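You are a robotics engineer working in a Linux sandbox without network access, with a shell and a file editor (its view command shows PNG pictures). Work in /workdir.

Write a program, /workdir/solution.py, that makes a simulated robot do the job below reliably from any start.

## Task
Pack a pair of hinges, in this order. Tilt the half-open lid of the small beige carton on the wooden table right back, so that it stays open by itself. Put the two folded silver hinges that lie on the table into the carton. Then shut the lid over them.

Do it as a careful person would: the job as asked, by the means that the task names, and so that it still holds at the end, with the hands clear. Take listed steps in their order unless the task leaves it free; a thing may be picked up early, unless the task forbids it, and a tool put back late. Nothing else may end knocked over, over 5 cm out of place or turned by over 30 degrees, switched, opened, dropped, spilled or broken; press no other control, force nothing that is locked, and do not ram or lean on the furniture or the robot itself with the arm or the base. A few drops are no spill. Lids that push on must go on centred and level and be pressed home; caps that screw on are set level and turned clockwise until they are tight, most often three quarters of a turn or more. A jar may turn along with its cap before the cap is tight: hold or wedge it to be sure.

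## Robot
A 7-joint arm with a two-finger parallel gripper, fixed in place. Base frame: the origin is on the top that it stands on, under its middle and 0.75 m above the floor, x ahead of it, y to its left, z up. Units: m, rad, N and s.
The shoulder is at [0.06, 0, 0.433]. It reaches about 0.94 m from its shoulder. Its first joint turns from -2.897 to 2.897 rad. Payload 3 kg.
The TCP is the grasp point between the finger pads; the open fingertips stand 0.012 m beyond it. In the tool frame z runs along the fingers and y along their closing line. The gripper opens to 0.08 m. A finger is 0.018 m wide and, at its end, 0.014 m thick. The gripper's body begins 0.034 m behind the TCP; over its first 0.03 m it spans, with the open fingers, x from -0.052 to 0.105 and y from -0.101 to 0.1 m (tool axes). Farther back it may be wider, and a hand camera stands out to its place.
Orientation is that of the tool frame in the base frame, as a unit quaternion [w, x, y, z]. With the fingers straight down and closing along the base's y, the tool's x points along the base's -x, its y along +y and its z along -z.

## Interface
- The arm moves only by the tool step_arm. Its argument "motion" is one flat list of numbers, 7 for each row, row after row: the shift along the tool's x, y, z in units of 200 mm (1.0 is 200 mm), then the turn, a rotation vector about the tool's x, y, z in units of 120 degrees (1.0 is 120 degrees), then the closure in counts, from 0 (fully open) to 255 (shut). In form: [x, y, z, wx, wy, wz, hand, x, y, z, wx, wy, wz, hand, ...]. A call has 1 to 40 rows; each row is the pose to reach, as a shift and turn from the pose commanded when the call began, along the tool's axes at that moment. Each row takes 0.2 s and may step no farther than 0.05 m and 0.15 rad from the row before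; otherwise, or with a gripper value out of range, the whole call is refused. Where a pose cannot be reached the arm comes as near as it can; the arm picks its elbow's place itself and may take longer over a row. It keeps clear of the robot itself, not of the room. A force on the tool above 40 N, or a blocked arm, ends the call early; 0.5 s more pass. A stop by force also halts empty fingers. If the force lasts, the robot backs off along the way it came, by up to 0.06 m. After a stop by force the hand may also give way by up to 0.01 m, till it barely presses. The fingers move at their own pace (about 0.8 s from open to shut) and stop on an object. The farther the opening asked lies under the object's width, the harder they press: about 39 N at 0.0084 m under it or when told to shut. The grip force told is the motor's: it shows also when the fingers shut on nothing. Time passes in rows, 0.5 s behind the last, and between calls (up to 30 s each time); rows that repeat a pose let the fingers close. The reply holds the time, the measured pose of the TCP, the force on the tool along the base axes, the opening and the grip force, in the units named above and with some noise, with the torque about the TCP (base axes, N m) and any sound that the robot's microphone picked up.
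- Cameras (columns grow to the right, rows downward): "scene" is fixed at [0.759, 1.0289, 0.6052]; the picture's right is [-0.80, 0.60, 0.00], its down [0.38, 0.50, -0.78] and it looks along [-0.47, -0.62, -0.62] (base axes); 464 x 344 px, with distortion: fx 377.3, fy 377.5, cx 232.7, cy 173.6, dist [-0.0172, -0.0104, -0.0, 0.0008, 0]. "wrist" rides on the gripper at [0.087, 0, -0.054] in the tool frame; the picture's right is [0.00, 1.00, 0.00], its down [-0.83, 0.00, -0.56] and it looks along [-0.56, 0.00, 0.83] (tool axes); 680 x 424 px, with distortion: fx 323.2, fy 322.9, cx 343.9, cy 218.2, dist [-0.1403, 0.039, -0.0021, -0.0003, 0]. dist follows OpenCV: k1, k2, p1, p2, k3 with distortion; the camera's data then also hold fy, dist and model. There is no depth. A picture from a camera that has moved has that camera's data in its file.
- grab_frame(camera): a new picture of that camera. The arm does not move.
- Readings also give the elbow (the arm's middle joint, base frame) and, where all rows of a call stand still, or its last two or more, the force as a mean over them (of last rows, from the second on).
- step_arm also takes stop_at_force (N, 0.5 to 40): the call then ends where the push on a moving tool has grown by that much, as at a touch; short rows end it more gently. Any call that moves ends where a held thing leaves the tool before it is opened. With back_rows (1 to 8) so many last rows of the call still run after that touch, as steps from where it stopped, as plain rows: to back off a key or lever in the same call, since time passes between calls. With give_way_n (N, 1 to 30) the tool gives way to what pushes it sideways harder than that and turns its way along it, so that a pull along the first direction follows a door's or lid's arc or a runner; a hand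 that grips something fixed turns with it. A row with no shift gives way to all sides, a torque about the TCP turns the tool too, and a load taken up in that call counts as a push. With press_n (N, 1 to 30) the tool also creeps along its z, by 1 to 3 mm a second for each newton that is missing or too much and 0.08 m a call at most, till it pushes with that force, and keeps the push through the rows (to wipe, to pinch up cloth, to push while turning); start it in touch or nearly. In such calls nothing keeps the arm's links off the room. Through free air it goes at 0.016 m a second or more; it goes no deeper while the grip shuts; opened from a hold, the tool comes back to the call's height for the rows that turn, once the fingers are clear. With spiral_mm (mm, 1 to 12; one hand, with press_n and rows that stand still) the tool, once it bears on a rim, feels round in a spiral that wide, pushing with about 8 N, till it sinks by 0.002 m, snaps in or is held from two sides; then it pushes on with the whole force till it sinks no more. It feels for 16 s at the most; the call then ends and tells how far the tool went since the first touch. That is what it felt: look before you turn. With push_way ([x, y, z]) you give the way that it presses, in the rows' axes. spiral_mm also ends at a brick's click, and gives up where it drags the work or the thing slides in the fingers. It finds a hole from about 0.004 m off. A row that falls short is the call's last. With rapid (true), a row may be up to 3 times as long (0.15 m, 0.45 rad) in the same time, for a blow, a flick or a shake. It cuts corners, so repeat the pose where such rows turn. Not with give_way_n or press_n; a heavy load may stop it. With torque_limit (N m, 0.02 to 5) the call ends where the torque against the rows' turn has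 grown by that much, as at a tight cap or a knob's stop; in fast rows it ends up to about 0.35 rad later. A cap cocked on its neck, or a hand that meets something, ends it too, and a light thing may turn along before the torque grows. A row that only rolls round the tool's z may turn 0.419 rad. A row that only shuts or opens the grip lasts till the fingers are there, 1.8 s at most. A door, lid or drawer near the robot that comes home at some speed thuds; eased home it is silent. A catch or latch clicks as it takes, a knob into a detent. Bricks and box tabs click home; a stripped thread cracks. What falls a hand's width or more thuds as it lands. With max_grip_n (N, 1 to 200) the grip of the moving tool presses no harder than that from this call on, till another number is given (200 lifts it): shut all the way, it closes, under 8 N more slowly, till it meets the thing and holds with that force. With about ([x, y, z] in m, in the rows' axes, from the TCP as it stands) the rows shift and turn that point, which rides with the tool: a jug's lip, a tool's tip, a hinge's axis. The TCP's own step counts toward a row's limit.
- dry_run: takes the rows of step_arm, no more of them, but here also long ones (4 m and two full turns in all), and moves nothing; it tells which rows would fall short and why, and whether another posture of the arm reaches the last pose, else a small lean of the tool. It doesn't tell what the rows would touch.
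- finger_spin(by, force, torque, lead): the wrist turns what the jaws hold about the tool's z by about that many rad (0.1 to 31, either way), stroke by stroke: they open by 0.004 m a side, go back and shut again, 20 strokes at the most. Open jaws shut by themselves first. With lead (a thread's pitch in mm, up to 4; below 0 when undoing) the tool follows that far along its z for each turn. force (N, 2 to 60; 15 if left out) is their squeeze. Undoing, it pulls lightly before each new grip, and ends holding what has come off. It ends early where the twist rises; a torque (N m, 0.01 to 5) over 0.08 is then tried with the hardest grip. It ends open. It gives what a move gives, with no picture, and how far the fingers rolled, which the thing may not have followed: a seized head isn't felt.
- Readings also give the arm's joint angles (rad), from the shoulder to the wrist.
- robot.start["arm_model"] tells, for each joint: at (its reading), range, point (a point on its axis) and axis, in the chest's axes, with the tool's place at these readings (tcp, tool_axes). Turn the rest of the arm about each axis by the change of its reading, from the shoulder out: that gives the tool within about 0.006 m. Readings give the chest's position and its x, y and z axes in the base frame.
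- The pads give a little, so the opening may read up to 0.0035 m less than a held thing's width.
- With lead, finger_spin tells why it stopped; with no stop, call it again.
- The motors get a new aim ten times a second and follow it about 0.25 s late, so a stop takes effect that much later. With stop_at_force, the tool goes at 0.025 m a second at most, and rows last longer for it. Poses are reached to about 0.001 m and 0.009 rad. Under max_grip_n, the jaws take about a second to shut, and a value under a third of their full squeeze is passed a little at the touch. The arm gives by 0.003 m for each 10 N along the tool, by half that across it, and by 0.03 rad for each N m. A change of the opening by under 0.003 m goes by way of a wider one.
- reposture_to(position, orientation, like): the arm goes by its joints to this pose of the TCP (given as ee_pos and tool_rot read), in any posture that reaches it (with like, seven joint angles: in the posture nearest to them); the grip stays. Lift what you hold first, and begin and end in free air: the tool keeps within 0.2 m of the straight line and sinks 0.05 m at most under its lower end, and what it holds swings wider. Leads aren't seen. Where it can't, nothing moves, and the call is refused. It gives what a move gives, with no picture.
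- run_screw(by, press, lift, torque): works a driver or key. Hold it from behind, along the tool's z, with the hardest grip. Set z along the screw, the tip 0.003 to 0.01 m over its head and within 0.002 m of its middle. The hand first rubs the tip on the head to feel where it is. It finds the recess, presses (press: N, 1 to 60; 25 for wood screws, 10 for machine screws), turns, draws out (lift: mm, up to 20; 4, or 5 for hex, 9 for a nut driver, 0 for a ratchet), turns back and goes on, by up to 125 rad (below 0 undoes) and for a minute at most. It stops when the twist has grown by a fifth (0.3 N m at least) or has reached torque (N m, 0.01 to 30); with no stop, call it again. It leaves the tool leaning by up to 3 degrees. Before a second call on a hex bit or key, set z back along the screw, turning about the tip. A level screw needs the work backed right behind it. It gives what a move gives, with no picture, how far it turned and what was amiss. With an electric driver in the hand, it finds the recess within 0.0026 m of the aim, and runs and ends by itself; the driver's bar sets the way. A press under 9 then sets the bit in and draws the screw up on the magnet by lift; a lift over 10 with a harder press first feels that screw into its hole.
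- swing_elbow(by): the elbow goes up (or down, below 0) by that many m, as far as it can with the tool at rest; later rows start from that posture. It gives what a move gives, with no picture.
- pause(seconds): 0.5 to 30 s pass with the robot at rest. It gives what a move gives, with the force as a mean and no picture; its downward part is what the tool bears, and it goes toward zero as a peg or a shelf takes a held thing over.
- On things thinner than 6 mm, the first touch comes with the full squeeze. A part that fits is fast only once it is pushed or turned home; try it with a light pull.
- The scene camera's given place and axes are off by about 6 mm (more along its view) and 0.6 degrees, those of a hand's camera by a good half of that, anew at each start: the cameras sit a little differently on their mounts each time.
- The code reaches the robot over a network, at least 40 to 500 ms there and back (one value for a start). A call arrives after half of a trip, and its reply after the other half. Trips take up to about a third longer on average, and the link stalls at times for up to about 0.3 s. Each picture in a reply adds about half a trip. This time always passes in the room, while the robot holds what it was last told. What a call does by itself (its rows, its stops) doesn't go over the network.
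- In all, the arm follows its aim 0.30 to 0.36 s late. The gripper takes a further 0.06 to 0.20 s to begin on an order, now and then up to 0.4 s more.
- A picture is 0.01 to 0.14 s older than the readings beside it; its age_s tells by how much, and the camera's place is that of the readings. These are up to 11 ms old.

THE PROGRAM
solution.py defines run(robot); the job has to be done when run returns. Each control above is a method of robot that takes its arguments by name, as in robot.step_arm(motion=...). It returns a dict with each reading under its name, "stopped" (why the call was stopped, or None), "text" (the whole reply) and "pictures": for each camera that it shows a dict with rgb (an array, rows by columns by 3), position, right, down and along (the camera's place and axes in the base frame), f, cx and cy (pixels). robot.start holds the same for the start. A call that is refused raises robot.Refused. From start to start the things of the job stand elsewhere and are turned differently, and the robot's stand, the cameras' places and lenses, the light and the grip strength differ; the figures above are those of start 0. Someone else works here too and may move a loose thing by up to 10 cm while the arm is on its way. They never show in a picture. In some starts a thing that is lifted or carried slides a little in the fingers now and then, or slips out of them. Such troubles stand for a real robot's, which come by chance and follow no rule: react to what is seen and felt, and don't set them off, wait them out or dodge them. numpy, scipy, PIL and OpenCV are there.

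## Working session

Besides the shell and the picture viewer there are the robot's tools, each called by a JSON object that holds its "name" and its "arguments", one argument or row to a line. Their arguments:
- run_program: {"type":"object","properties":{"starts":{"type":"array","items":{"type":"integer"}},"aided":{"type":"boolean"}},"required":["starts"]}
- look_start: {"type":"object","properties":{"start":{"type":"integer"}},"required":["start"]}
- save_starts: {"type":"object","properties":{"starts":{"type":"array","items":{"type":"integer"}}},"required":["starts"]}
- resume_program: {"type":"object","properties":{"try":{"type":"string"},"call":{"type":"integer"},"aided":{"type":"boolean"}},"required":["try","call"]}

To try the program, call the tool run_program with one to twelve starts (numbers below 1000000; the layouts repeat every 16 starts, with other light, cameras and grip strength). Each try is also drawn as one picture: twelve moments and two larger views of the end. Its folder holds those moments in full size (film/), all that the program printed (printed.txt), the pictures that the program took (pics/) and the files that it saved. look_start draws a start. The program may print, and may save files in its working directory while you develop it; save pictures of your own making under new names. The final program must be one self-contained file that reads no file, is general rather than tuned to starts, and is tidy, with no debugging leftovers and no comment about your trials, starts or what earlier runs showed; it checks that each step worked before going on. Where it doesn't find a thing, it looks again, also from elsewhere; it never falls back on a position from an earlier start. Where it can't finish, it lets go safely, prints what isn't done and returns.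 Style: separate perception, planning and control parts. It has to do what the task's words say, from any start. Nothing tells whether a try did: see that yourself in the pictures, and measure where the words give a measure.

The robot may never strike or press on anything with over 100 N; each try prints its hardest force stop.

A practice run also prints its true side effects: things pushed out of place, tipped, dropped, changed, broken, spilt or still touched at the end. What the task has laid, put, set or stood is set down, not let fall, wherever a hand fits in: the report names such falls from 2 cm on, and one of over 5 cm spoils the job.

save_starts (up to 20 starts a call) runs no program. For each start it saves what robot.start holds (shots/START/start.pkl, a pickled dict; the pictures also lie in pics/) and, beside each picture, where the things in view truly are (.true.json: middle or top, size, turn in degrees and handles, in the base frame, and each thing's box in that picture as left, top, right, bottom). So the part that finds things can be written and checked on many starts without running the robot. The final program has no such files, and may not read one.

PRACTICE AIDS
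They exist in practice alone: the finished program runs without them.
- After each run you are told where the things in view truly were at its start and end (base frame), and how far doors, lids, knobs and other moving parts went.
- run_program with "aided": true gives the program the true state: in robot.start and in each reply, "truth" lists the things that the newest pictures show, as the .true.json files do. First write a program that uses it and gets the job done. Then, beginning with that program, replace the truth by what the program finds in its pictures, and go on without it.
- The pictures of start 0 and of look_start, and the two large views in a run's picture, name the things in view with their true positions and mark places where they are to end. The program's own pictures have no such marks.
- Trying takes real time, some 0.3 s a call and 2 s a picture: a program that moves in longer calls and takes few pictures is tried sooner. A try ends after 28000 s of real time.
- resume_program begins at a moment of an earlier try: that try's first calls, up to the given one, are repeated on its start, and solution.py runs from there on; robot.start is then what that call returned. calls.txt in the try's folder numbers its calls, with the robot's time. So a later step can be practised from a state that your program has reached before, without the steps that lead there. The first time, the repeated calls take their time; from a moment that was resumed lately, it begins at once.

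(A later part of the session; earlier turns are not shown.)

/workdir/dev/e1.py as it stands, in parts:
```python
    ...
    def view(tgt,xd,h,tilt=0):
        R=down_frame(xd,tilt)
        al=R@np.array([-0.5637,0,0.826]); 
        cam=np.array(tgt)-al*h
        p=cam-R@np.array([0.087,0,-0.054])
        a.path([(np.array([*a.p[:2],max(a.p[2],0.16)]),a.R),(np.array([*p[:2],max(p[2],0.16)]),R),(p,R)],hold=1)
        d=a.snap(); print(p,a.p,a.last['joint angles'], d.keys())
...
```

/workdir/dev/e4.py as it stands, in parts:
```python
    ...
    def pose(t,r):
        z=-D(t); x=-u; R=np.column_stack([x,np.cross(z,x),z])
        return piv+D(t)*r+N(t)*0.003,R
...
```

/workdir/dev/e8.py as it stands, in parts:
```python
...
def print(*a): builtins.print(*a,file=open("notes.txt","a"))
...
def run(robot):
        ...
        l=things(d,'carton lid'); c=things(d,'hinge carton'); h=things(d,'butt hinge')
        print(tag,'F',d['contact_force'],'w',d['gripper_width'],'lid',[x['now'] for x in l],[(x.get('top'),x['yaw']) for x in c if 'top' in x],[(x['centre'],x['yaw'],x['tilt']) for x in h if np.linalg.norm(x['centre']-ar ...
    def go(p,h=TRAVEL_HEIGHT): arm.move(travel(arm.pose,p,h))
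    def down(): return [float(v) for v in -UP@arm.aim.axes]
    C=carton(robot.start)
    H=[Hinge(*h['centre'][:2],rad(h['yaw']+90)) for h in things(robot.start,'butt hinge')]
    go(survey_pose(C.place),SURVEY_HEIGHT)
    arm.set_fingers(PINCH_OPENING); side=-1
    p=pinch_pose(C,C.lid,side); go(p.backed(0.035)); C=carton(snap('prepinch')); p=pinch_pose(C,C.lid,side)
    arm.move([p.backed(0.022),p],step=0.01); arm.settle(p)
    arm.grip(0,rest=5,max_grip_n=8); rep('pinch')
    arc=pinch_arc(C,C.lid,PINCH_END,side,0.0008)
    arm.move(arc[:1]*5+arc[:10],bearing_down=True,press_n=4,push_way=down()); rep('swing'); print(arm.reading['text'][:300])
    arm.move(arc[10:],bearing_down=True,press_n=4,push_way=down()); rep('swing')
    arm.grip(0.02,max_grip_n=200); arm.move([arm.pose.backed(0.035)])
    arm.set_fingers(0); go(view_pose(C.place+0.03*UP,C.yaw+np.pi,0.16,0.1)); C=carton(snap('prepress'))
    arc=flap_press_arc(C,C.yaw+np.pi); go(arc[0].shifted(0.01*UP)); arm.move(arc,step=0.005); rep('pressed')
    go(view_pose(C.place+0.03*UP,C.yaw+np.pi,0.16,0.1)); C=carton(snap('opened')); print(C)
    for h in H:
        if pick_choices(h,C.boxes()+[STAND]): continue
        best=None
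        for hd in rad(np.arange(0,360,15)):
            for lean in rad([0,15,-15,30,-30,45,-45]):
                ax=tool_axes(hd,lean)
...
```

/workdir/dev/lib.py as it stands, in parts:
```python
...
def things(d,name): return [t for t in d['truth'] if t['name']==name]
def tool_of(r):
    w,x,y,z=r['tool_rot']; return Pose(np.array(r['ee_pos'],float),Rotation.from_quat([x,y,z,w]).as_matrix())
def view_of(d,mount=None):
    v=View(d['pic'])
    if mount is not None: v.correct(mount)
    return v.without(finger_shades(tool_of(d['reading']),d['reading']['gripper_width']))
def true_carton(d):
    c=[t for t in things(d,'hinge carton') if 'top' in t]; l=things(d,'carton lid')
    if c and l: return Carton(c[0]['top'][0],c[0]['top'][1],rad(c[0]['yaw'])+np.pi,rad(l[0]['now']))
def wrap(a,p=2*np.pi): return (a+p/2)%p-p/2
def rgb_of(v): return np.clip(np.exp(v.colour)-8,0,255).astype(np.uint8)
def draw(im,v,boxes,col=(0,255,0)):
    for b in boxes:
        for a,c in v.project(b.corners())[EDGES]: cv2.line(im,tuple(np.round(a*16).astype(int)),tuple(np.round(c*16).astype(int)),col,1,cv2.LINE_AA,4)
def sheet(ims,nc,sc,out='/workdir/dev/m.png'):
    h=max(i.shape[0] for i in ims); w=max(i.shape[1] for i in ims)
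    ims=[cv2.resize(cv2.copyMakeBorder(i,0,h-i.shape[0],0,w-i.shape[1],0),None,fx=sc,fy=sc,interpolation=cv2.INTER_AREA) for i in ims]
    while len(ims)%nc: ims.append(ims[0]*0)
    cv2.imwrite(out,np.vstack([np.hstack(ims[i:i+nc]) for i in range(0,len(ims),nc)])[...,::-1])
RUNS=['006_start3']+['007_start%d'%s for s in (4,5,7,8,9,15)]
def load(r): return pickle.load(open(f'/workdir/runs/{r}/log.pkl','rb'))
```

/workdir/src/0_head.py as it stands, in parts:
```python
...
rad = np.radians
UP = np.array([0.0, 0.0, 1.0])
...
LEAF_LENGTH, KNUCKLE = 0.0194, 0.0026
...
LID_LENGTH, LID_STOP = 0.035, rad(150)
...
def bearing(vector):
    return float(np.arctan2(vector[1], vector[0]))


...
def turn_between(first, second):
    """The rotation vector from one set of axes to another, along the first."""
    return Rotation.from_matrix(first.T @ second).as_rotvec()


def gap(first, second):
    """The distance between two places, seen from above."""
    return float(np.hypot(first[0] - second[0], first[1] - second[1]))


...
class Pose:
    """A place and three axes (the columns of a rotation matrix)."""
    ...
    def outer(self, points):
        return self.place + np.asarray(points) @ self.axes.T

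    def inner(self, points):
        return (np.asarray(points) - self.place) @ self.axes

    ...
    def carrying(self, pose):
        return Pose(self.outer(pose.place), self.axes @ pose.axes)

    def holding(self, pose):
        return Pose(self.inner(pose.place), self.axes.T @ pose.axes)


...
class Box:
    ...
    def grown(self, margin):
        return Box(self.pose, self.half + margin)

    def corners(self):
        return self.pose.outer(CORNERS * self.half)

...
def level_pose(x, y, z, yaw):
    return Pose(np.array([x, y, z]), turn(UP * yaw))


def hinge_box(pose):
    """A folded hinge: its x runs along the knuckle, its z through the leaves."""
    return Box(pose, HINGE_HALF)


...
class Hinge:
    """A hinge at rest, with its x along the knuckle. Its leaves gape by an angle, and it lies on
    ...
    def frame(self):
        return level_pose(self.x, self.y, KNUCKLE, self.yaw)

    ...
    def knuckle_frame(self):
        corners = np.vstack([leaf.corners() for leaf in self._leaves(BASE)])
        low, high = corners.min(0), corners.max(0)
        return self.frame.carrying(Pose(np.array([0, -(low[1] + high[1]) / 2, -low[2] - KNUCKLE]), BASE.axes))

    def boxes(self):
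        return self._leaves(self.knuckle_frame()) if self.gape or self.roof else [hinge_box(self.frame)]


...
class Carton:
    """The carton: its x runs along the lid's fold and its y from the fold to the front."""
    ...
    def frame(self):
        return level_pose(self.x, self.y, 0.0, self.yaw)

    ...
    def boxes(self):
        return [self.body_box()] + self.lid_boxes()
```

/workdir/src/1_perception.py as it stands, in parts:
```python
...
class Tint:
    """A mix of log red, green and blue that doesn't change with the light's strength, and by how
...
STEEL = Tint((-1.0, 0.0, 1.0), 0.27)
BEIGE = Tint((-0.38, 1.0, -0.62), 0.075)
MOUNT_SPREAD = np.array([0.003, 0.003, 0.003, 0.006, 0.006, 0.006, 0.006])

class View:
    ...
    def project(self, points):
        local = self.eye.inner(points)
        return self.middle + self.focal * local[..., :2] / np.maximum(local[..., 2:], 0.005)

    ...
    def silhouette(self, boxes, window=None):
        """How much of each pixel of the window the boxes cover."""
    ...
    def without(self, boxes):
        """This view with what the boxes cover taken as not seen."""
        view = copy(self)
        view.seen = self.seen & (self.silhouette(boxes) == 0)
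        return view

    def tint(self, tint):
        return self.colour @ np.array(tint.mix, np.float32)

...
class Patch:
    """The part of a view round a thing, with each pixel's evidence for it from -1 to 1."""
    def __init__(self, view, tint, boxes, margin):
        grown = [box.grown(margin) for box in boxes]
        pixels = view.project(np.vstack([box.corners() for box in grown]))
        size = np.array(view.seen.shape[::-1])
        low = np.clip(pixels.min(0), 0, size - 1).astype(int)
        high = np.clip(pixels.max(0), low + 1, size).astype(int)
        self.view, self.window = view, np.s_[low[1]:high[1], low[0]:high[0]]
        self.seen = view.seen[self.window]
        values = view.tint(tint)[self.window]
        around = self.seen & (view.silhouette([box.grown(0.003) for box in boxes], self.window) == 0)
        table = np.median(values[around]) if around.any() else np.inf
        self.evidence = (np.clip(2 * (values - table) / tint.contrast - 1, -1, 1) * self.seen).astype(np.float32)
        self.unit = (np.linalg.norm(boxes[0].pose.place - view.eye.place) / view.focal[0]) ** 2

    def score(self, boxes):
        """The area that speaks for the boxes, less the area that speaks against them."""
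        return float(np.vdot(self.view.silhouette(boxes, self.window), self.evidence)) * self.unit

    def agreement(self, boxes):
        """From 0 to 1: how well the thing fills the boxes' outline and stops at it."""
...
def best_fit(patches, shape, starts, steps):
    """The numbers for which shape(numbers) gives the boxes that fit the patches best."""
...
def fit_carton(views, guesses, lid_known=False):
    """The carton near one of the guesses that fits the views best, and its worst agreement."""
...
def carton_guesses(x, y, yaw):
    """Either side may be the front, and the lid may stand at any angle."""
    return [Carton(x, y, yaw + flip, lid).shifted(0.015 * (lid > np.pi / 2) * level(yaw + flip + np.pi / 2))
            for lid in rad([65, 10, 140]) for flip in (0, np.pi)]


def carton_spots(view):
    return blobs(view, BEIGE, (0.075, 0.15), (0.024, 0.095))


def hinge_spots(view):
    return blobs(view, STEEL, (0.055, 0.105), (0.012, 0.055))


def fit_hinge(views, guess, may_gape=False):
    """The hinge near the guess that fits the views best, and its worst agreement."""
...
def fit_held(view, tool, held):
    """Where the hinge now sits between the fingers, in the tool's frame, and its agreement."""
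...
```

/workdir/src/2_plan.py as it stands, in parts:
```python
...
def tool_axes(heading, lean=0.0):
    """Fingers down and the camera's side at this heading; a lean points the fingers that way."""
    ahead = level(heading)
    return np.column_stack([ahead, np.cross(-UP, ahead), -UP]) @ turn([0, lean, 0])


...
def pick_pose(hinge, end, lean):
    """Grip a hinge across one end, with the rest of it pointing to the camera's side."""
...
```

View /workdir/dev/m.png

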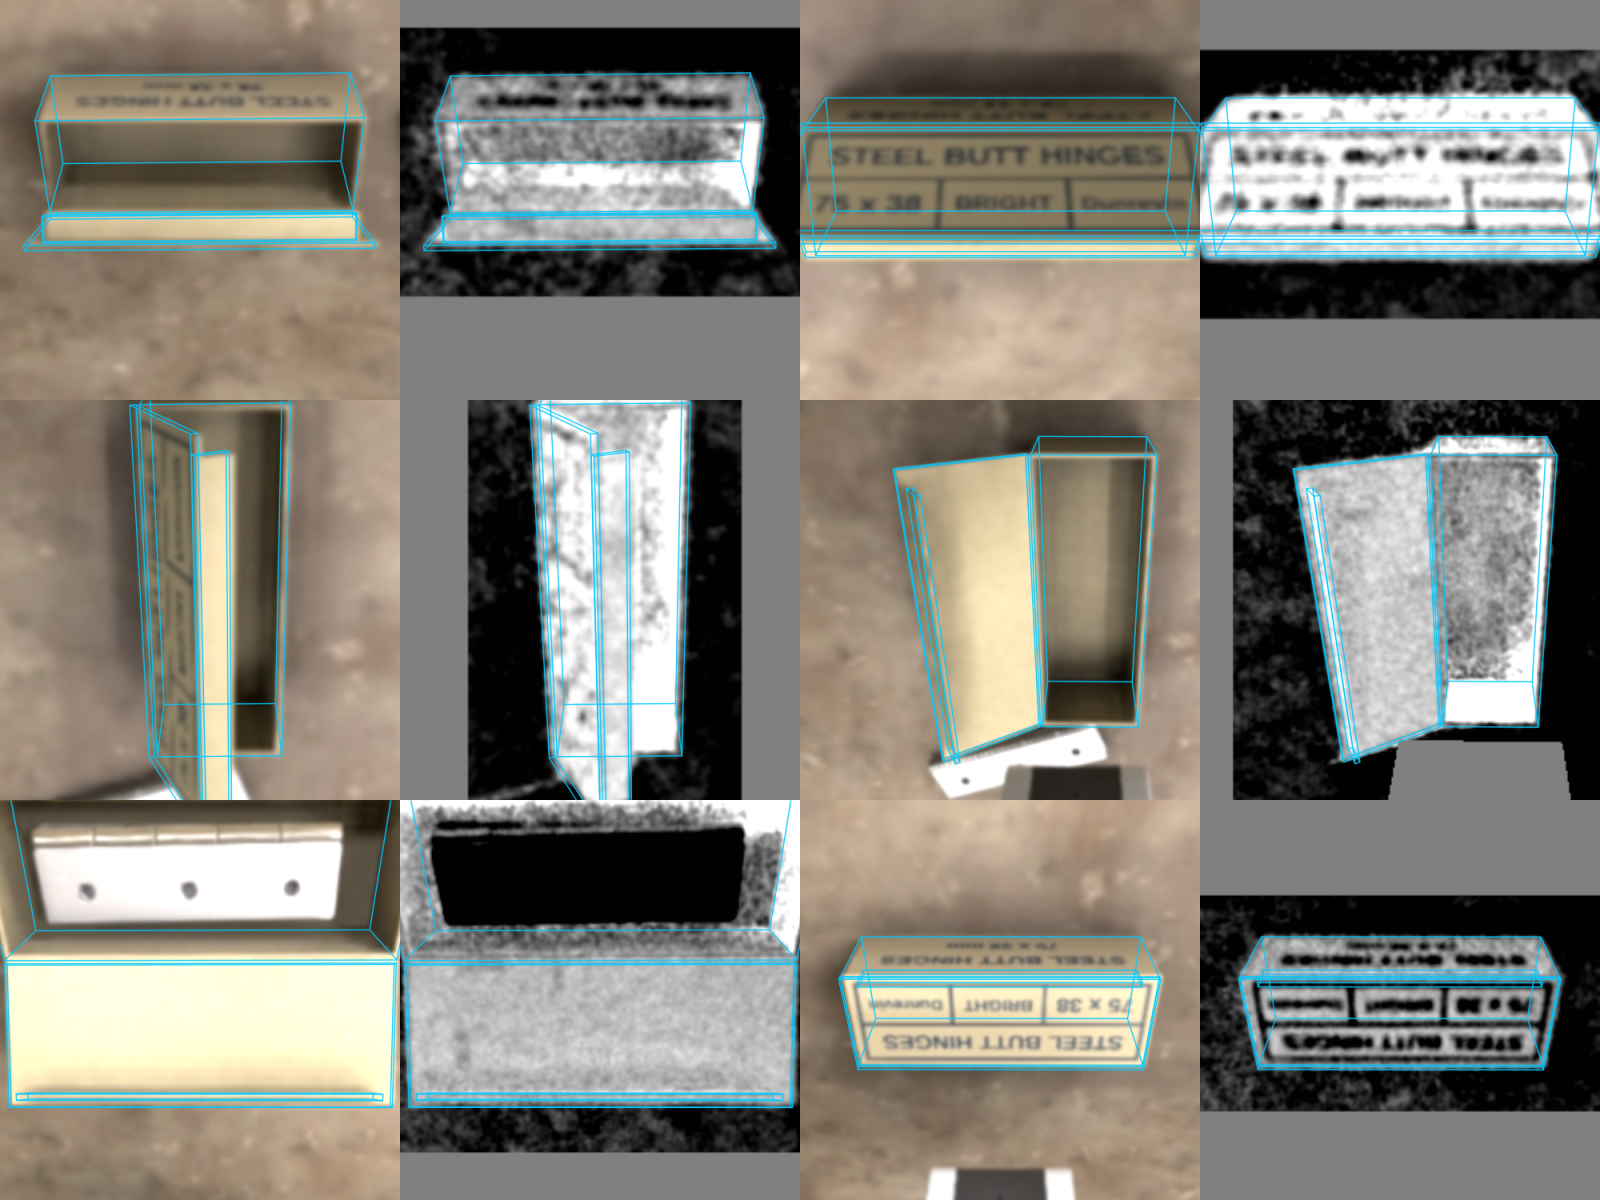

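```bash
cd /workdir && python - <<'E'
import cv2,numpy as np
rng=np.random.default_rng(0)
for lt in (cv2.LINE_AA,cv2.LINE_8):
  for ang in (0,0.03,0.3,0.78):
    r=[];c=[]
    for k in range(200):
        R=np.array([[np.cos(ang),-np.sin(ang)],[np.sin(ang),np.cos(ang)]]); o=100+rng.random(2)
        h=np.array([50,20])+rng.random(2)
        P=(np.array([[-1,-1],[1,-1],[1,1],[-1,1]])*h)@R.T+o
        m=np.zeros((200,200),np.uint8); cv2.fillConvexPoly(m,np.round(P*16).astype(np.int32),255,lt,4)
        r.append((m.sum()/255-4*h[0]*h[1])/(4*h.sum())); M=cv2.moments(m); c.append([M['m10']/M['m00']-o[0],M['m01']/M['m00']-o[1]])
    print(lt,ang,np.mean(r).round(2),np.std(r).round(2),np.mean(c,0).round(2),np.std(c,0).round(2))
E
cat > dev/t10.py <<'E'
exec(open('/workdir/dev/lib.py').read())
M=pickle.load(open('/workdir/dev/mounts.pkl','rb'))
for mix in ((-.5,1,-.5),(-.44,1,-.56),(-.38,1,-.62),(-.56,1,-.44)):
  out=[]
  for r in RUNS:
    L=load(r)
    for k in (0,1,2,6,len(L)-2):
        d=L[k]; T=true_carton(d)
        if not T: continue
        v=view_of(d,M[r]); t=v.tint(Tint(mix,1)); i=(v.silhouette([b.grown(-.0015) for b in T.boxes()[:1]])>0.9)&v.seen
        o=(v.silhouette([b.grown(.03) for b in T.boxes()])>0)&(v.silhouette([b.grown(.004) for b in T.boxes()])==0)&v.seen
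        m=np.median(t[o]); out.append([k if k<7 else 9,*(np.percentile(t[i],[10,25,50,75])-m),*(np.percentile(t[o],[90,98])-m)])
  out=np.array(out); print(mix)
  for k in (0,1,2,6,9): print('  ',k,np.round(out[out[:,0]==k,1:].mean(0),3),'min med',out[out[:,0]==k,3].min().round(3))
E
python dev/t10.py
```

```text
16 0 0.75 0.05 [0.02 0.02] [0.02 0.07]
16 0.03 0.7 0.02 [0.   0.01] [0.01 0.03]
16 0.3 0.68 0.01 [0. 0.] [0.01 0.02]
16 0.78 0.6 0.01 [0. 0.] [0.02 0.02]
8 0 0.5 0.16 [0.06 0.05] [0.21 0.2 ]
8 0.03 0.5 0.01 [ 0. -0.] [0.05 0.02]
8 0.3 0.5 0.04 [ 0.02 -0.  ] [0.06 0.06]
8 0.78 0.45 0.08 [0.03 0.05] [0.17 0.14]
numpy/_core/fromnumeric.py:3860: RuntimeWarning: Mean of empty slice.
  return _methods._mean(a, axis=axis, dtype=dtype,
numpy/_core/_methods.py:144: RuntimeWarning: invalid value encountered in divide
  ret = ret.dtype.type(ret / rcount)
Traceback (most recent call last):
  File "/workdir/dev/t10.py", line 12, in <module>
    m=np.median(t[o]); out.append([k if k<7 else 9,*(np.percentile(t[i],[10,25,50,75])-m),*(np.percentile(t[o],[90,98])-m)])
                                                     ~~~~~~~~~~~~~^^^^^^^^^^^^^^^^^^^^
IndexError: index -1 is out of bounds for axis 0 with size 0
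```

```bash
cd /workdir && sed -i 's/        m=np.median(t\[o\]);/        if not i.any(): continue\n        m=np.median(t[o]);/' dev/t10.py && python dev/t10.py 2>&1 | tail -30
```

```text
(-0.5, 1, -0.5)
   0 [0.041 0.046 0.051 0.058 0.008 0.013] min med 0.048
   1 [0.029 0.036 0.043 0.053 0.009 0.015] min med 0.039
   2 [0.033 0.042 0.051 0.058 0.01  0.018] min med 0.045
   6 [0.032 0.037 0.044 0.053 0.011 0.018] min med 0.043
   9 [0.015 0.025 0.037 0.045 0.011 0.017] min med 0.035
(-0.44, 1, -0.56)
   0 [0.043 0.048 0.054 0.062 0.008 0.013] min med 0.05
   1 [0.028 0.036 0.045 0.057 0.01  0.016] min med 0.04
   2 [0.031 0.042 0.053 0.063 0.011 0.018] min med 0.048
   6 [0.032 0.038 0.046 0.057 0.012 0.018] min med 0.044
   9 [0.007 0.02  0.036 0.046 0.012 0.019] min med 0.034
(-0.38, 1, -0.62)
   0 [0.044 0.049 0.056 0.066 0.009 0.014] min med 0.052
   1 [0.027 0.036 0.047 0.06  0.012 0.018] min med 0.042
   2 [0.029 0.042 0.056 0.067 0.013 0.019] min med 0.051
   6 [0.032 0.039 0.048 0.062 0.013 0.02 ] min med 0.045
   9 [-0.001  0.015  0.034  0.047  0.015  0.021] min med 0.032
(-0.56, 1, -0.44)
   0 [0.039 0.044 0.049 0.054 0.008 0.013] min med 0.046
   1 [0.03  0.036 0.042 0.05  0.008 0.015] min med 0.037
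   2 [0.035 0.041 0.048 0.054 0.01  0.018] min med 0.043
   6 [0.032 0.036 0.042 0.049 0.01  0.017] min med 0.041
   9 [0.023 0.03  0.038 0.044 0.009 0.016] min med 0.036
```

```bash
cd /workdir && python - <<'E'
s=open('/workdir/src/1_perception.py').read()
s=s.replace("BEIGE = Tint((-0.38, 1.0, -0.62), 0.075)","BEIGE = Tint((-0.56, 1.0, -0.44), 0.044)")
s=s.replace("np.clip(2 * (values - table) / tint.contrast - 1, -1, 1)","np.clip(4 * (values - table) / tint.contrast - 2, -1, 1)")
s=s.replace("self.unit = (np.linalg.norm(boxes[0].pose.place - view.eye.place) / view.focal[0]) ** 2","self.pitch = view.eye.inner(boxes[0].pose.place)[2] / view.focal[0]")
s=s.replace('''        return float(np.vdot(self.view.silhouette(boxes, self.window), self.evidence)) * self.unit''','''        drawn = [box.grown(-PEN_WIDTH * self.pitch) for box in boxes]
        return float(np.vdot(self.view.silhouette(drawn, self.window), self.evidence)) * self.pitch ** 2''')
s=s.replace("MOUNT_SPREAD =","PEN_WIDTH = 0.6\nMOUNT_SPREAD =")
open('/workdir/src/1_perception.py','w').write(s)
s=open('/workdir/src/0_head.py').read()
s=s.replace("return Box(self.pose, self.half + margin)","return Box(self.pose, np.maximum(self.half + margin, 0))")
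open('/workdir/src/0_head.py','w').write(s)
E
cat > dev/t8.py <<'E'
exec(open('/workdir/dev/lib.py').read())
M=pickle.load(open('/workdir/dev/mounts.pkl','rb')); rng=np.random.default_rng(0); R={}
def err(c,T,a):
    e=T.frame.inner(c.place)*1000; return np.array([e[0],e[1],np.degrees(wrap(c.yaw-T.yaw)),np.degrees(c.lid-T.lid),a])
for r in RUNS:
    L=load(r); V=[view_of(d,M[r]) for d in L]; T=true_carton(L[1]); t=time.time()
    sp=carton_spots(V[0]); s=min(sp,key=lambda s:gap(s,T.place))
    c,a=fit_carton(V[1:4],carton_guesses(*s)); e0=err(c,T,a); print(r,'spots',len(sp),'%.0fmm'%(gap(s,T.place)*1000),'multi',np.round(e0,2)); e0[3:]=0; ns=0
    for d,v in zip(L,V):
        T=true_carton(d)
        if d['tag'] in('survey','prepinch','prepress','opened','over','in','placed','preshut','shut') and T:
            g=Carton(T.x+rng.normal()*.003,T.y+rng.normal()*.003,T.yaw+rng.normal()*.04,np.clip(T.lid+rng.normal()*.1,0,LID_STOP)); known=False; tag=d['tag']
            if d['tag'] in('over','in'):
                tool=tool_of(d['reading']); held=pick_pose(Hinge(0,0,0),1,rad(10)).holding(Pose(UP*KNUCKLE,tool_axes(0)))
                h,ah=fit_held(v,tool,held); v=v.without([hinge_box(tool.carrying(h)).grown(0.002)]); g=replace(g,lid=T.lid); known=True
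            if tag=='shut': ns+=1; tag+=str(ns)
            c,a=fit_carton([v],[g],known); R.setdefault(tag,[]).append(err(c,T,a)-e0)
np.set_printoptions(suppress=True,precision=2,linewidth=200)
for k,e in R.items(): e=np.array(e); print('%-9s'%k,len(e),'mean',e.mean(0),'min',e.min(0),'max',e.max(0))
E
python dev/t8.py
```

```text
006_start3 spots 2 16mm multi [ 0.41 -0.86  0.45 -1.6   0.91]
007_start4 spots 1 14mm multi [ 0.56 -1.16  0.71 -1.72  0.92]
007_start5 spots 1 15mm multi [ 0.51  0.34  0.37 -2.17  0.93]
007_start7 spots 2 15mm multi [-0.21  0.3   0.22 -1.55  0.93]
007_start8 spots 1 15mm multi [ 0.27  0.45  0.67 -2.04  0.93]
007_start9 spots 1 12mm multi [-1.13  0.26  0.64 -1.1   0.93]
007_start15 spots 1 12mm multi [-0.25  1.22 -0.24 -1.65  0.93]
survey    7 mean [ 0.43 -0.46  0.14 -6.45  0.89] min [-0.52 -0.7  -0.37 -8.67  0.87] max [ 1.01 -0.26  0.64 -4.81  0.91]
prepinch  7 mean [-0.07 -0.31 -0.61 -2.89  0.92] min [-0.49 -0.81 -0.84 -4.25  0.89] max [ 0.38  0.17  0.18 -1.95  0.93]
prepress  7 mean [ 0.37 -0.08  0.14 -2.12  0.96] min [-0.49 -1.42 -0.11 -3.43  0.93] max [ 0.93  0.62  0.66 -1.7   0.97]
opened    7 mean [ 0.13 -0.04 -0.1  -3.33  0.96] min [ -0.18  -1.39  -0.47 -11.45   0.92] max [0.5  1.03 0.37 4.6  0.97]
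over      8 mean [0.41 0.55 0.11 0.   0.93] min [-0.06 -0.11 -0.55  0.    0.86] max [0.89 1.01 0.61 0.   0.97]
in        8 mean [0.47 0.71 0.14 0.   0.93] min [ 0.12 -0.13 -0.58  0.    0.89] max [0.83 1.41 1.5  0.   0.96]
placed    8 mean [0.22 0.56 0.05 1.71 0.77] min [-0.24  0.02 -0.31 -5.93  0.74] max [0.77 1.06 0.44 4.   0.8 ]
preshut   6 mean [-0.19 -0.12 -0.1   1.07  0.79] min [-0.96 -0.89 -0.35 -2.08  0.72] max [0.26 0.38 0.33 4.   0.93]
shut1     6 mean [-0.35  0.35  0.33  0.3   0.9 ] min [-0.66 -0.62  0.08  0.    0.88] max [-0.15  0.87  0.91  1.75  0.93]
shut2     6 mean [0.03 0.58 0.29 0.09 0.78] min [-0.24 -0.33 -0.16  0.    0.69] max [0.29 0.98 0.9  0.42 0.83]
```

```bash
cd /workdir && cat >> dev/lib.py <<'E'
np.set_printoptions(suppress=True,precision=2,linewidth=200)
def true_hinge(d,near):
    if not things(d,'butt hinge'): return None
    b=min(things(d,'butt hinge'),key=lambda t:gap(t['centre'],near)); ls=[l for l in things(d,'hinge leaf') if gap(l['centre'],b['centre'])<0.03]
    if not ls or ls[0]['now']>178: return Hinge(*b['centre'][:2],rad(b['yaw']+90))
    l=ls[0]; g=rad(180-l['now']); ax=np.array(l['axis']); piv=np.array(l['pivot']); roof=piv[2]>0.007
    low=min([b['centre'],l['centre']],key=lambda c:c[2]); yaw=bearing(ax)
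    if np.cross(UP,ax)@(np.array(low)-piv)<0: yaw+=np.pi
    h=Hinge(0,0,yaw,g,roof); k=h.knuckle_frame().place
    return replace(h,x=piv[0]-k[0],y=piv[1]-k[1])
E
cat > dev/t11.py <<'E'
exec(open('/workdir/dev/lib.py').read())
M=pickle.load(open('/workdir/dev/mounts.pkl','rb')); rng=np.random.default_rng(0)
def show(tag,h,a,T,t):
    e=T.frame.inner(h.place)*1000; print('  %-8s'%tag,e[:2],'yaw %.1f gape %.0f/%.0f roof %d/%d a %.2f %.1fs'%(np.degrees(wrap(h.yaw-T.yaw,2*np.pi if T.gape>.2 and not T.roof else np.pi)),np.degrees(h.gape),np.degrees(T.gape),h.roof,T.roof,a,time.time()-t))
for r in RUNS+['010_start9']:
    L=load(r); print(r); m=M.get(r,M['007_start9'])
    for d in L:
        tool=tool_of(d['reading'])
        if d['tag'] in('hover','open','after','squeezed') or (d['tag']=='preshut' and r in('007_start7','007_start9')):
            v=view_of(d,m); T=true_hinge(d,tool.place if d['tag']!='preshut' else [0.40,0.37]); t=time.time()
            sp=hinge_spots(v); 
            if not sp: print('no spot',d['tag']); continue
            s=min(sp,key=lambda s:gap(s,T.place))
            h,a=fit_hinge([v],Hinge(*s),True); show(d['tag'],h,a,T,t)
        if d['tag'] in('gripped','over','in'):
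            v=view_of(d,m); held=pick_pose(Hinge(0,0,0),1,rad(10)).holding(Pose(UP*KNUCKLE,tool_axes(0))); t=time.time()
            if d['tag']=='gripped': lean=np.arccos(-tool.axes[2,2]); held0=pick_pose(Hinge(0,0,0),1,lean).holding(Pose(UP*KNUCKLE,tool_axes(0)))
            h,a=fit_held(v,tool,held0); toe=[.0375,0,0]
            print('    %-7s toe'%d['tag'],held0.inner(h.outer(toe))*1000-np.array(toe)*1000,'pitch %.1f a %.2f %.1fs'%(np.degrees(turn_between(held0.axes,h.axes)[1]),a,time.time()-t))
E
python dev/t11.py
```

```text
006_start3
  hover    [0.6  0.05] yaw -0.2 gape 0/0 roof 0/0 a 0.88 0.9s
    gripped toe [0.37 0.   9.97] pitch -6.7 a 0.96 0.2s
    over    toe [-1.5   0.   10.86] pitch -36.4 a 0.86 0.2s
    in      toe [-15.42   0.     6.18] pitch 6.9 a 0.97 0.2s
  hover    [-0.57  1.77] yaw 0.3 gape 0/0 roof 0/0 a 0.88 1.0s
    gripped toe [0.13 0.   1.15] pitch 0.1 a 0.88 0.2s
    over    toe [ 6.39  0.   20.56] pitch -27.6 a 0.78 0.2s
    in      toe [-3.72  0.   -2.5 ] pitch 5.0 a 0.87 0.2s
007_start4
  hover    [0.92 1.47] yaw 0.1 gape 47/0 roof 1/0 a 0.90 0.9s
    gripped toe [-0.09  0.   19.37] pitch -19.9 a 0.89 0.2s
    over    toe [-1.07  0.   18.  ] pitch -15.6 a 0.93 0.2s
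    in      toe [-4.3   0.   16.56] pitch -9.4 a 0.94 0.2s
  hover    [-0.91 -0.52] yaw 0.3 gape 0/0 roof 0/0 a 0.88 1.0s
    gripped toe [-1.05  0.    8.89] pitch -5.6 a 0.96 0.2s
    over    toe [ 5.07  0.   21.4 ] pitch -26.6 a 0.81 0.2s
    in      toe [-6.12  0.    3.79] pitch 2.4 a 0.92 0.2s
007_start5
  hover    [-1.37  1.32] yaw 0.1 gape 0/0 roof 0/0 a 0.88 0.9s
    gripped toe [-3.65  0.   12.73] pitch -8.7 a 0.91 0.2s
    over    toe [-3.51  0.   18.18] pitch -14.8 a 0.88 0.2s
    in      toe [-21.57   0.    18.55] pitch 0.2 a 0.89 0.2s
007_start7
  hover    [ 1.22 -0.23] yaw -0.1 gape 0/0 roof 0/0 a 0.89 1.0s
    gripped toe [-1.04  0.    6.07] pitch -3.8 a 0.95 0.2s
  hover    [0.64 0.39] yaw 0.4 gape 0/0 roof 0/0 a 0.90 1.0s
    gripped toe [-1.    0.    7.74] pitch -5.0 a 0.95 0.2s
    over    toe [-0.41  0.    0.55] pitch 0.4 a 0.82 0.2s
    in      toe [-2.06  0.   -4.3 ] pitch 5.5 a 0.82 0.2s
  preshut  [-3.05 39.67] yaw 174.4 gape 47/90 roof 1/0 a 0.90 1.0s
007_start8
  hover    [-1.11  0.51] yaw 0.3 gape 0/0 roof 0/0 a 0.89 1.0s
    gripped toe [2.19 0.   8.98] pitch -7.8 a 0.95 0.2s
007_start9
  hover    [0.08 1.75] yaw 0.5 gape 0/0 roof 0/0 a 0.89 1.0s
    gripped toe [-0.31  0.   14.69] pitch -11.1 a 0.88 0.2s
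  preshut  [ 0.05 -0.02] yaw 179.8 gape 11/54 roof 1/0 a 0.89 1.0s
007_start15
  hover    [-0.66  0.08] yaw 0.2 gape 0/0 roof 0/0 a 0.86 1.0s
    gripped toe [0.44 0.   9.75] pitch -6.7 a 0.95 0.2s
    over    toe [-3.98  0.   23.84] pitch -23.0 a 0.86 0.2s
    in      toe [-22.93   0.    27.43] pitch -5.1 a 0.84 0.2s
  hover    [0.55 0.4 ] yaw 1.8 gape 0/0 roof 0/0 a 0.92 0.8s
    gripped toe [-1.82  0.    8.06] pitch -5.2 a 0.94 0.2s
    over    toe [-2.91  0.   13.56] pitch -31.0 a 0.84 0.2s
    in      toe [-10.19   0.     8.13] pitch 0.5 a 0.96 0.2s
010_start9
no spot open
  open     [ 0.94 -3.39] yaw -0.5 gape 56/87 roof 1/1 a 0.90 1.0s
no spot squeezed
  after    [0.16 4.94] yaw 0.2 gape 115/0 roof 0/0 a 0.89 1.0s
  open     [-1.52  1.65] yaw 0.0 gape 43/23 roof 1/0 a 0.91 1.3s
  open     [-1.72  1.92] yaw 0.3 gape 36/23 roof 1/0 a 0.89 0.9s
  after    [-1.96 -1.13] yaw 0.1 gape 29/2 roof 1/0 a 0.87 1.1s
```

```bash
cd /workdir && cat > dev/t12.py <<'E'
exec(open('/workdir/dev/lib.py').read())
M=pickle.load(open('/workdir/dev/mounts.pkl','rb')); ims=[]
def pair(v,boxes,S,tint=STEEL):
    p=Patch(v,tint,boxes,0.02)
    im=rgb_of(v); e=np.zeros(v.seen.shape,np.float32); e[p.window]=p.evidence; e=np.repeat((e*127+128).astype(np.uint8)[...,None],3,2)
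    ctr=v.project(np.vstack([b.corners() for b in boxes])).mean(0); w=copy(v); w.focal=v.focal*S; w.middle=(v.middle-ctr)*S+[130,300]
    A=np.array([[S,0,130-ctr[0]*S],[0,S,300-ctr[1]*S]])
    for j in (im,e):
        j=cv2.warpAffine(j,A,(260,600)); draw(j,w,boxes,(255,60,0)); ims.append(j)
for r in ('007_start4','007_start15'):
    L=load(r)
    for k in (7,8,9):
        d=L[k]; v=view_of(d,M[r]); tool=tool_of(d['reading'])
        if k==7: h,a=fit_hinge([v],true_hinge(d,tool.place)); pair(v,h.boxes(),3)
        if k==8: held=tool.holding(h.frame)
        if k>7: pair(v,[hinge_box(tool.carrying(held))],2)
sheet(ims,6,1)
E
python dev/t12.py
```

```text
(no output)
```

View /workdir/dev/m.png

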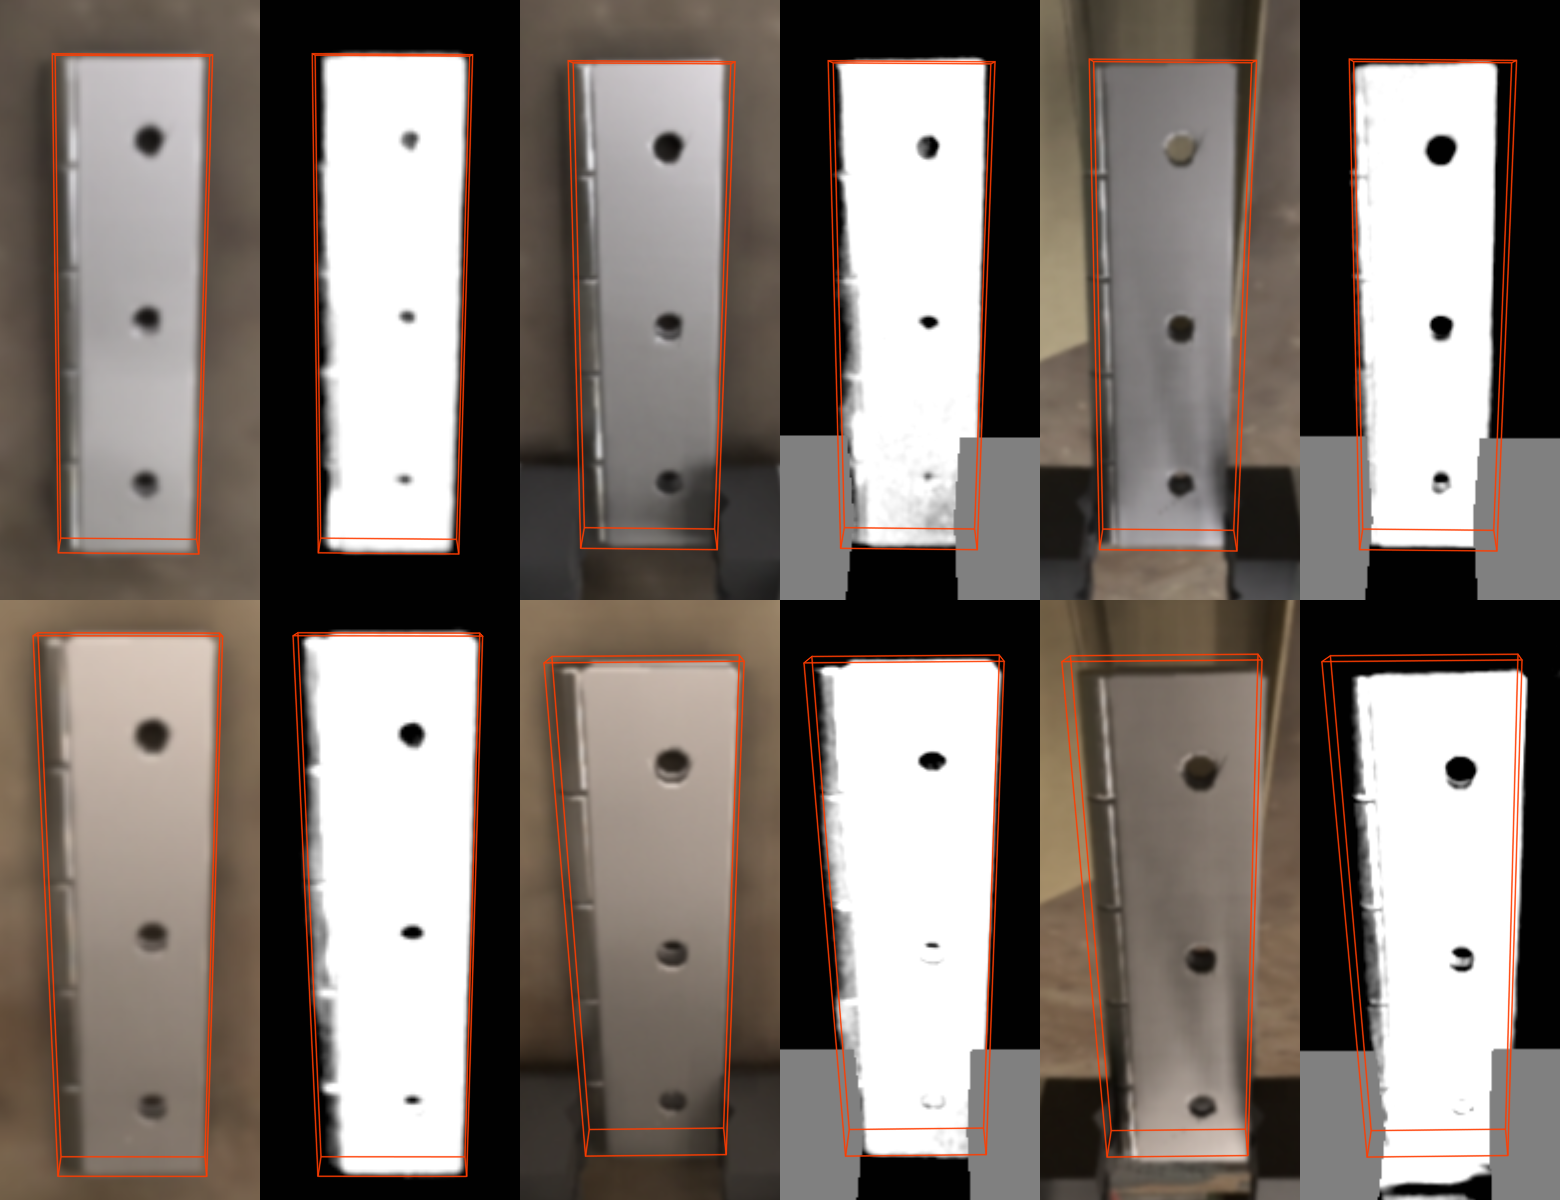

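```bash
cd /workdir && cat > dev/t13.py <<'E'
exec(open('/workdir/dev/lib.py').read())
M=pickle.load(open('/workdir/dev/mounts.pkl','rb')); ims=[]
def pair(v,boxes,S,tint=STEEL):
    p=Patch(v,tint,boxes,0.03)
    im=rgb_of(v); g=v.tint(STEEL); g=g-np.median(g[p.window]); e=np.repeat(np.clip(g*500+80,0,255).astype(np.uint8)[...,None],3,2)
    ctr=v.project(np.vstack([b.corners() for b in boxes])).mean(0); w=copy(v); w.focal=v.focal*S; w.middle=(v.middle-ctr)*S+150
    A=np.array([[S,0,150-ctr[0]*S],[0,S,150-ctr[1]*S]])
    for k,j in enumerate((im,e)):
        j=cv2.warpAffine(j,A,(300,300))
        if k: draw(j,w,boxes,(255,60,0))
        ims.append(j)
for r in ('010_start9','007_start7','007_start9'):
    for d in load(r):
        tool=tool_of(d['reading']); T=true_hinge(d,[0.41,0.35])
        if T and (T.gape>0.2 or T.roof):
            v=view_of(d,M.get(r,M['007_start9'])); dist=np.linalg.norm(v.eye.place-T.place); print(r,d['tag'],T); pair(v,T.boxes(),dist*9)
sheet(ims,6,0.85)
E
python dev/t13.py | cut -c1-30
```

```text
010_start9 dropped Hinge(x=np.
010_start9 open Hinge(x=np.flo
010_start9 open Hinge(x=np.flo
010_start9 dropped Hinge(x=np.
010_start9 open Hinge(x=np.flo
010_start9 open Hinge(x=np.flo
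007_start7 int Hinge(x=np.floa
007_start7 int Hinge(x=np.floa
007_start7 hover Hinge(x=np.fl
007_start7 gripped Hinge(x=np.
007_start9 int Hinge(x=np.floa
007_start9 int Hinge(x=np.floa
007_start9 preshut Hinge(x=np.
007_start9 shut Hinge(x=np.flo
007_start9 shut Hinge(x=np.flo
```

View /workdir/dev/m.png

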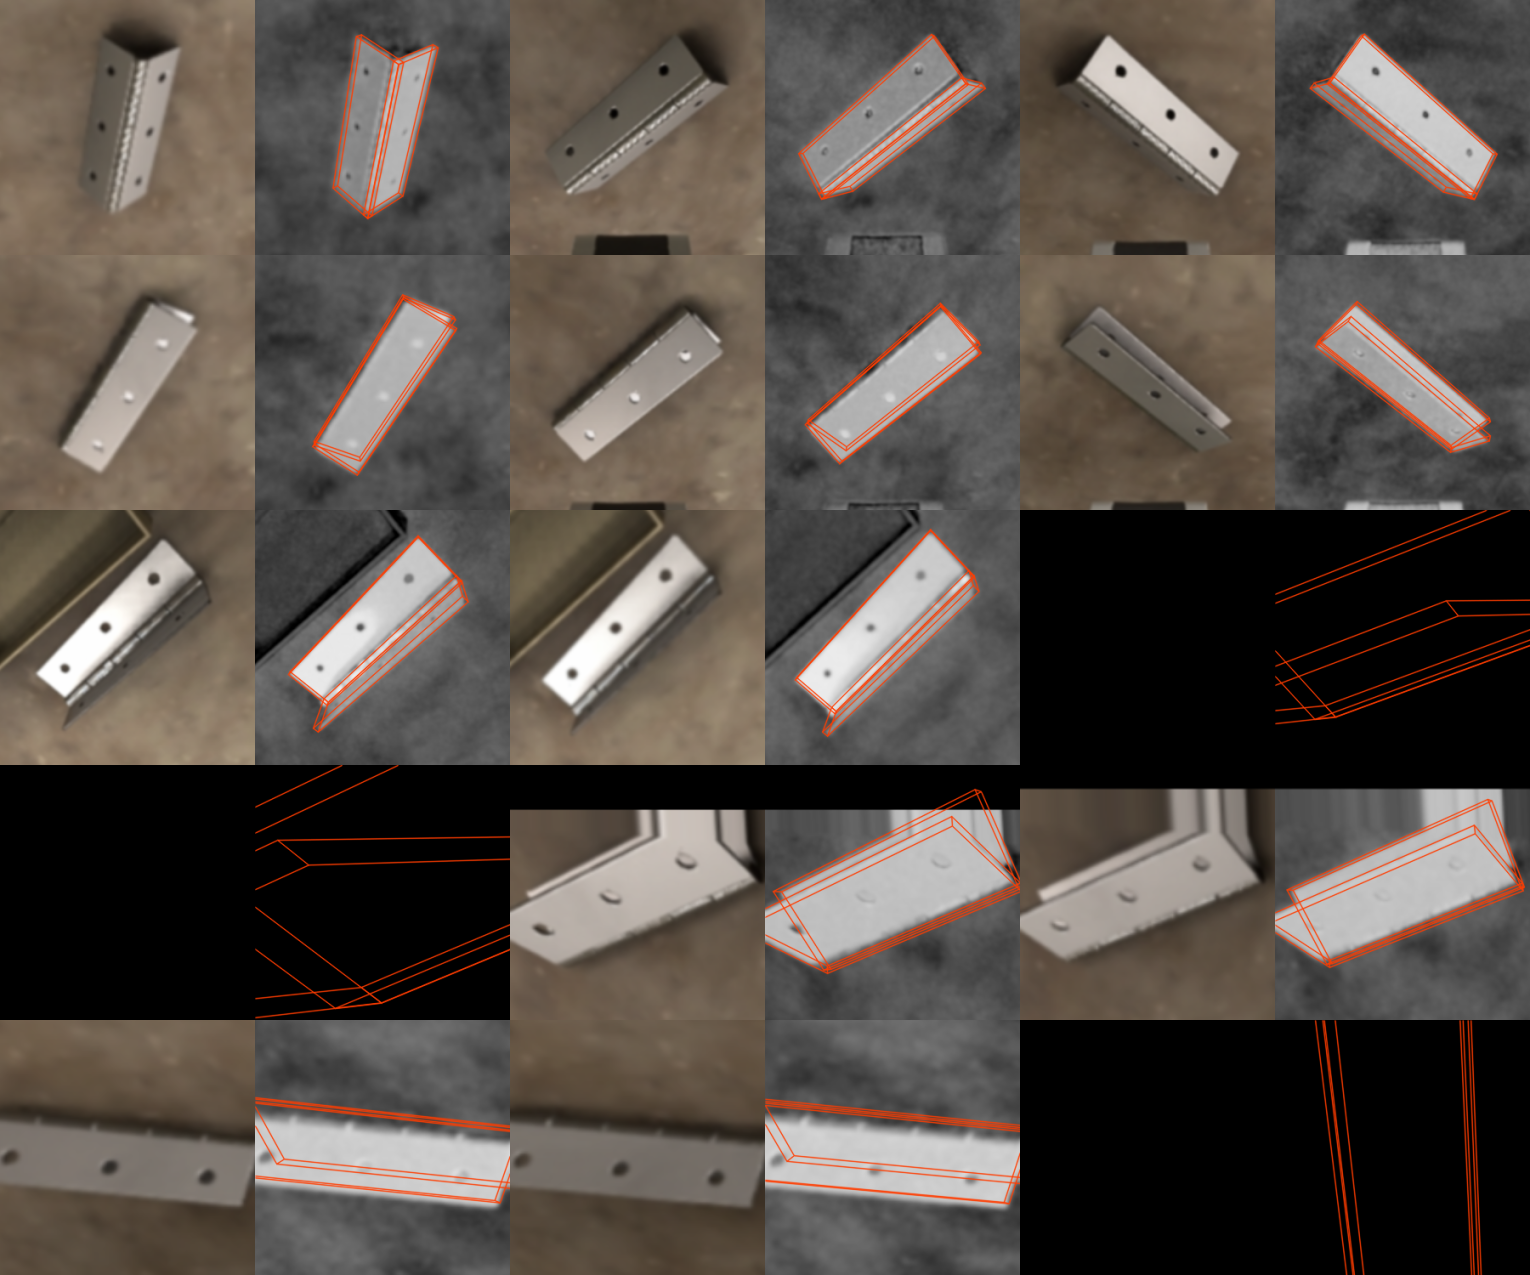

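```bash
cd /workdir && cat > dev/t14.py <<'E'
exec(open('/workdir/dev/lib.py').read())
M=pickle.load(open('/workdir/dev/mounts.pkl','rb'))
for con in (0.27,0.2,0.15):
  tint=Tint(STEEL.mix,con); R={}
  for r in RUNS:
    L=load(r)
    for d in L:
        if d['tag'] not in('hover','gripped','over','in'): continue
        v=view_of(d,M[r]); tool=tool_of(d['reading'])
        if d['tag']=='hover': T=true_hinge(d,tool.place); h,a=fit_hinge([v],T); F=h.frame
        elif d['tag']=='gripped': F=h.frame; held=tool.holding(F)
        else: F=tool.carrying(held)
        def shape(n): return [Box(F.carrying(level_pose(n[0],n[1],0,n[2])),np.array([n[3],n[4],KNUCKLE]))]
        p=Patch(v,tint,[hinge_box(F)],0.02); n,_=best_fit([p],shape,[[0,0,0,.0375,.01]],[.001,.001,.02,.001,.001])
        R.setdefault(d['tag'],[]).append([*(2000*n[3:]),p.agreement(shape(n))])
  print(con)
  for k,e in R.items(): e=np.array(e); print('  %-8s'%k,e.mean(0),e.std(0),e.min(0),e.max(0))
E
python dev/t14.py
```

```text
0.27
  hover    [74.51 20.31  0.96] [0.32 0.36 0.01] [74.07 19.57  0.94] [75.11 20.74  0.97]
  gripped  [74.4  20.21  0.96] [0.23 0.34 0.01] [74.16 19.33  0.95] [74.96 20.65  0.97]
  over     [79.34 19.73  0.9 ] [5.6  0.45 0.05] [73.66 18.98  0.81] [91.34 20.34  0.96]
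  in       [66.28 19.65  0.95] [4.99 0.45 0.02] [59.72 18.99  0.91] [72.56 20.26  0.96]
0.2
  hover    [74.99 20.84  0.96] [0.3  0.27 0.01] [74.39 20.18  0.95] [75.57 21.09  0.97]
  gripped  [74.87 20.74  0.97] [0.2  0.3  0.01] [74.43 19.91  0.95] [75.2  21.05  0.97]
  over     [81.02 20.2   0.9 ] [6.75 0.41 0.04] [74.21 19.44  0.84] [92.67 20.67  0.96]
  in       [66.63 19.94  0.96] [4.86 0.48 0.02] [60.19 19.22  0.91] [72.76 20.58  0.97]
0.15
  hover    [75.44 21.31  0.96] [0.26 0.35 0.01] [75.05 20.66  0.94] [75.82 22.14  0.96]
  gripped  [75.1  21.08  0.96] [0.24 0.28 0.01] [74.83 20.35  0.95] [75.62 21.37  0.97]
  over     [86.19 20.55  0.9 ] [13.85  0.34  0.05] [74.28 19.91  0.84] [118.28  20.95   0.96]
  in       [66.95 20.17  0.95] [4.97 0.49 0.02] [60.35 19.45  0.91] [73.21 20.82  0.97]
```

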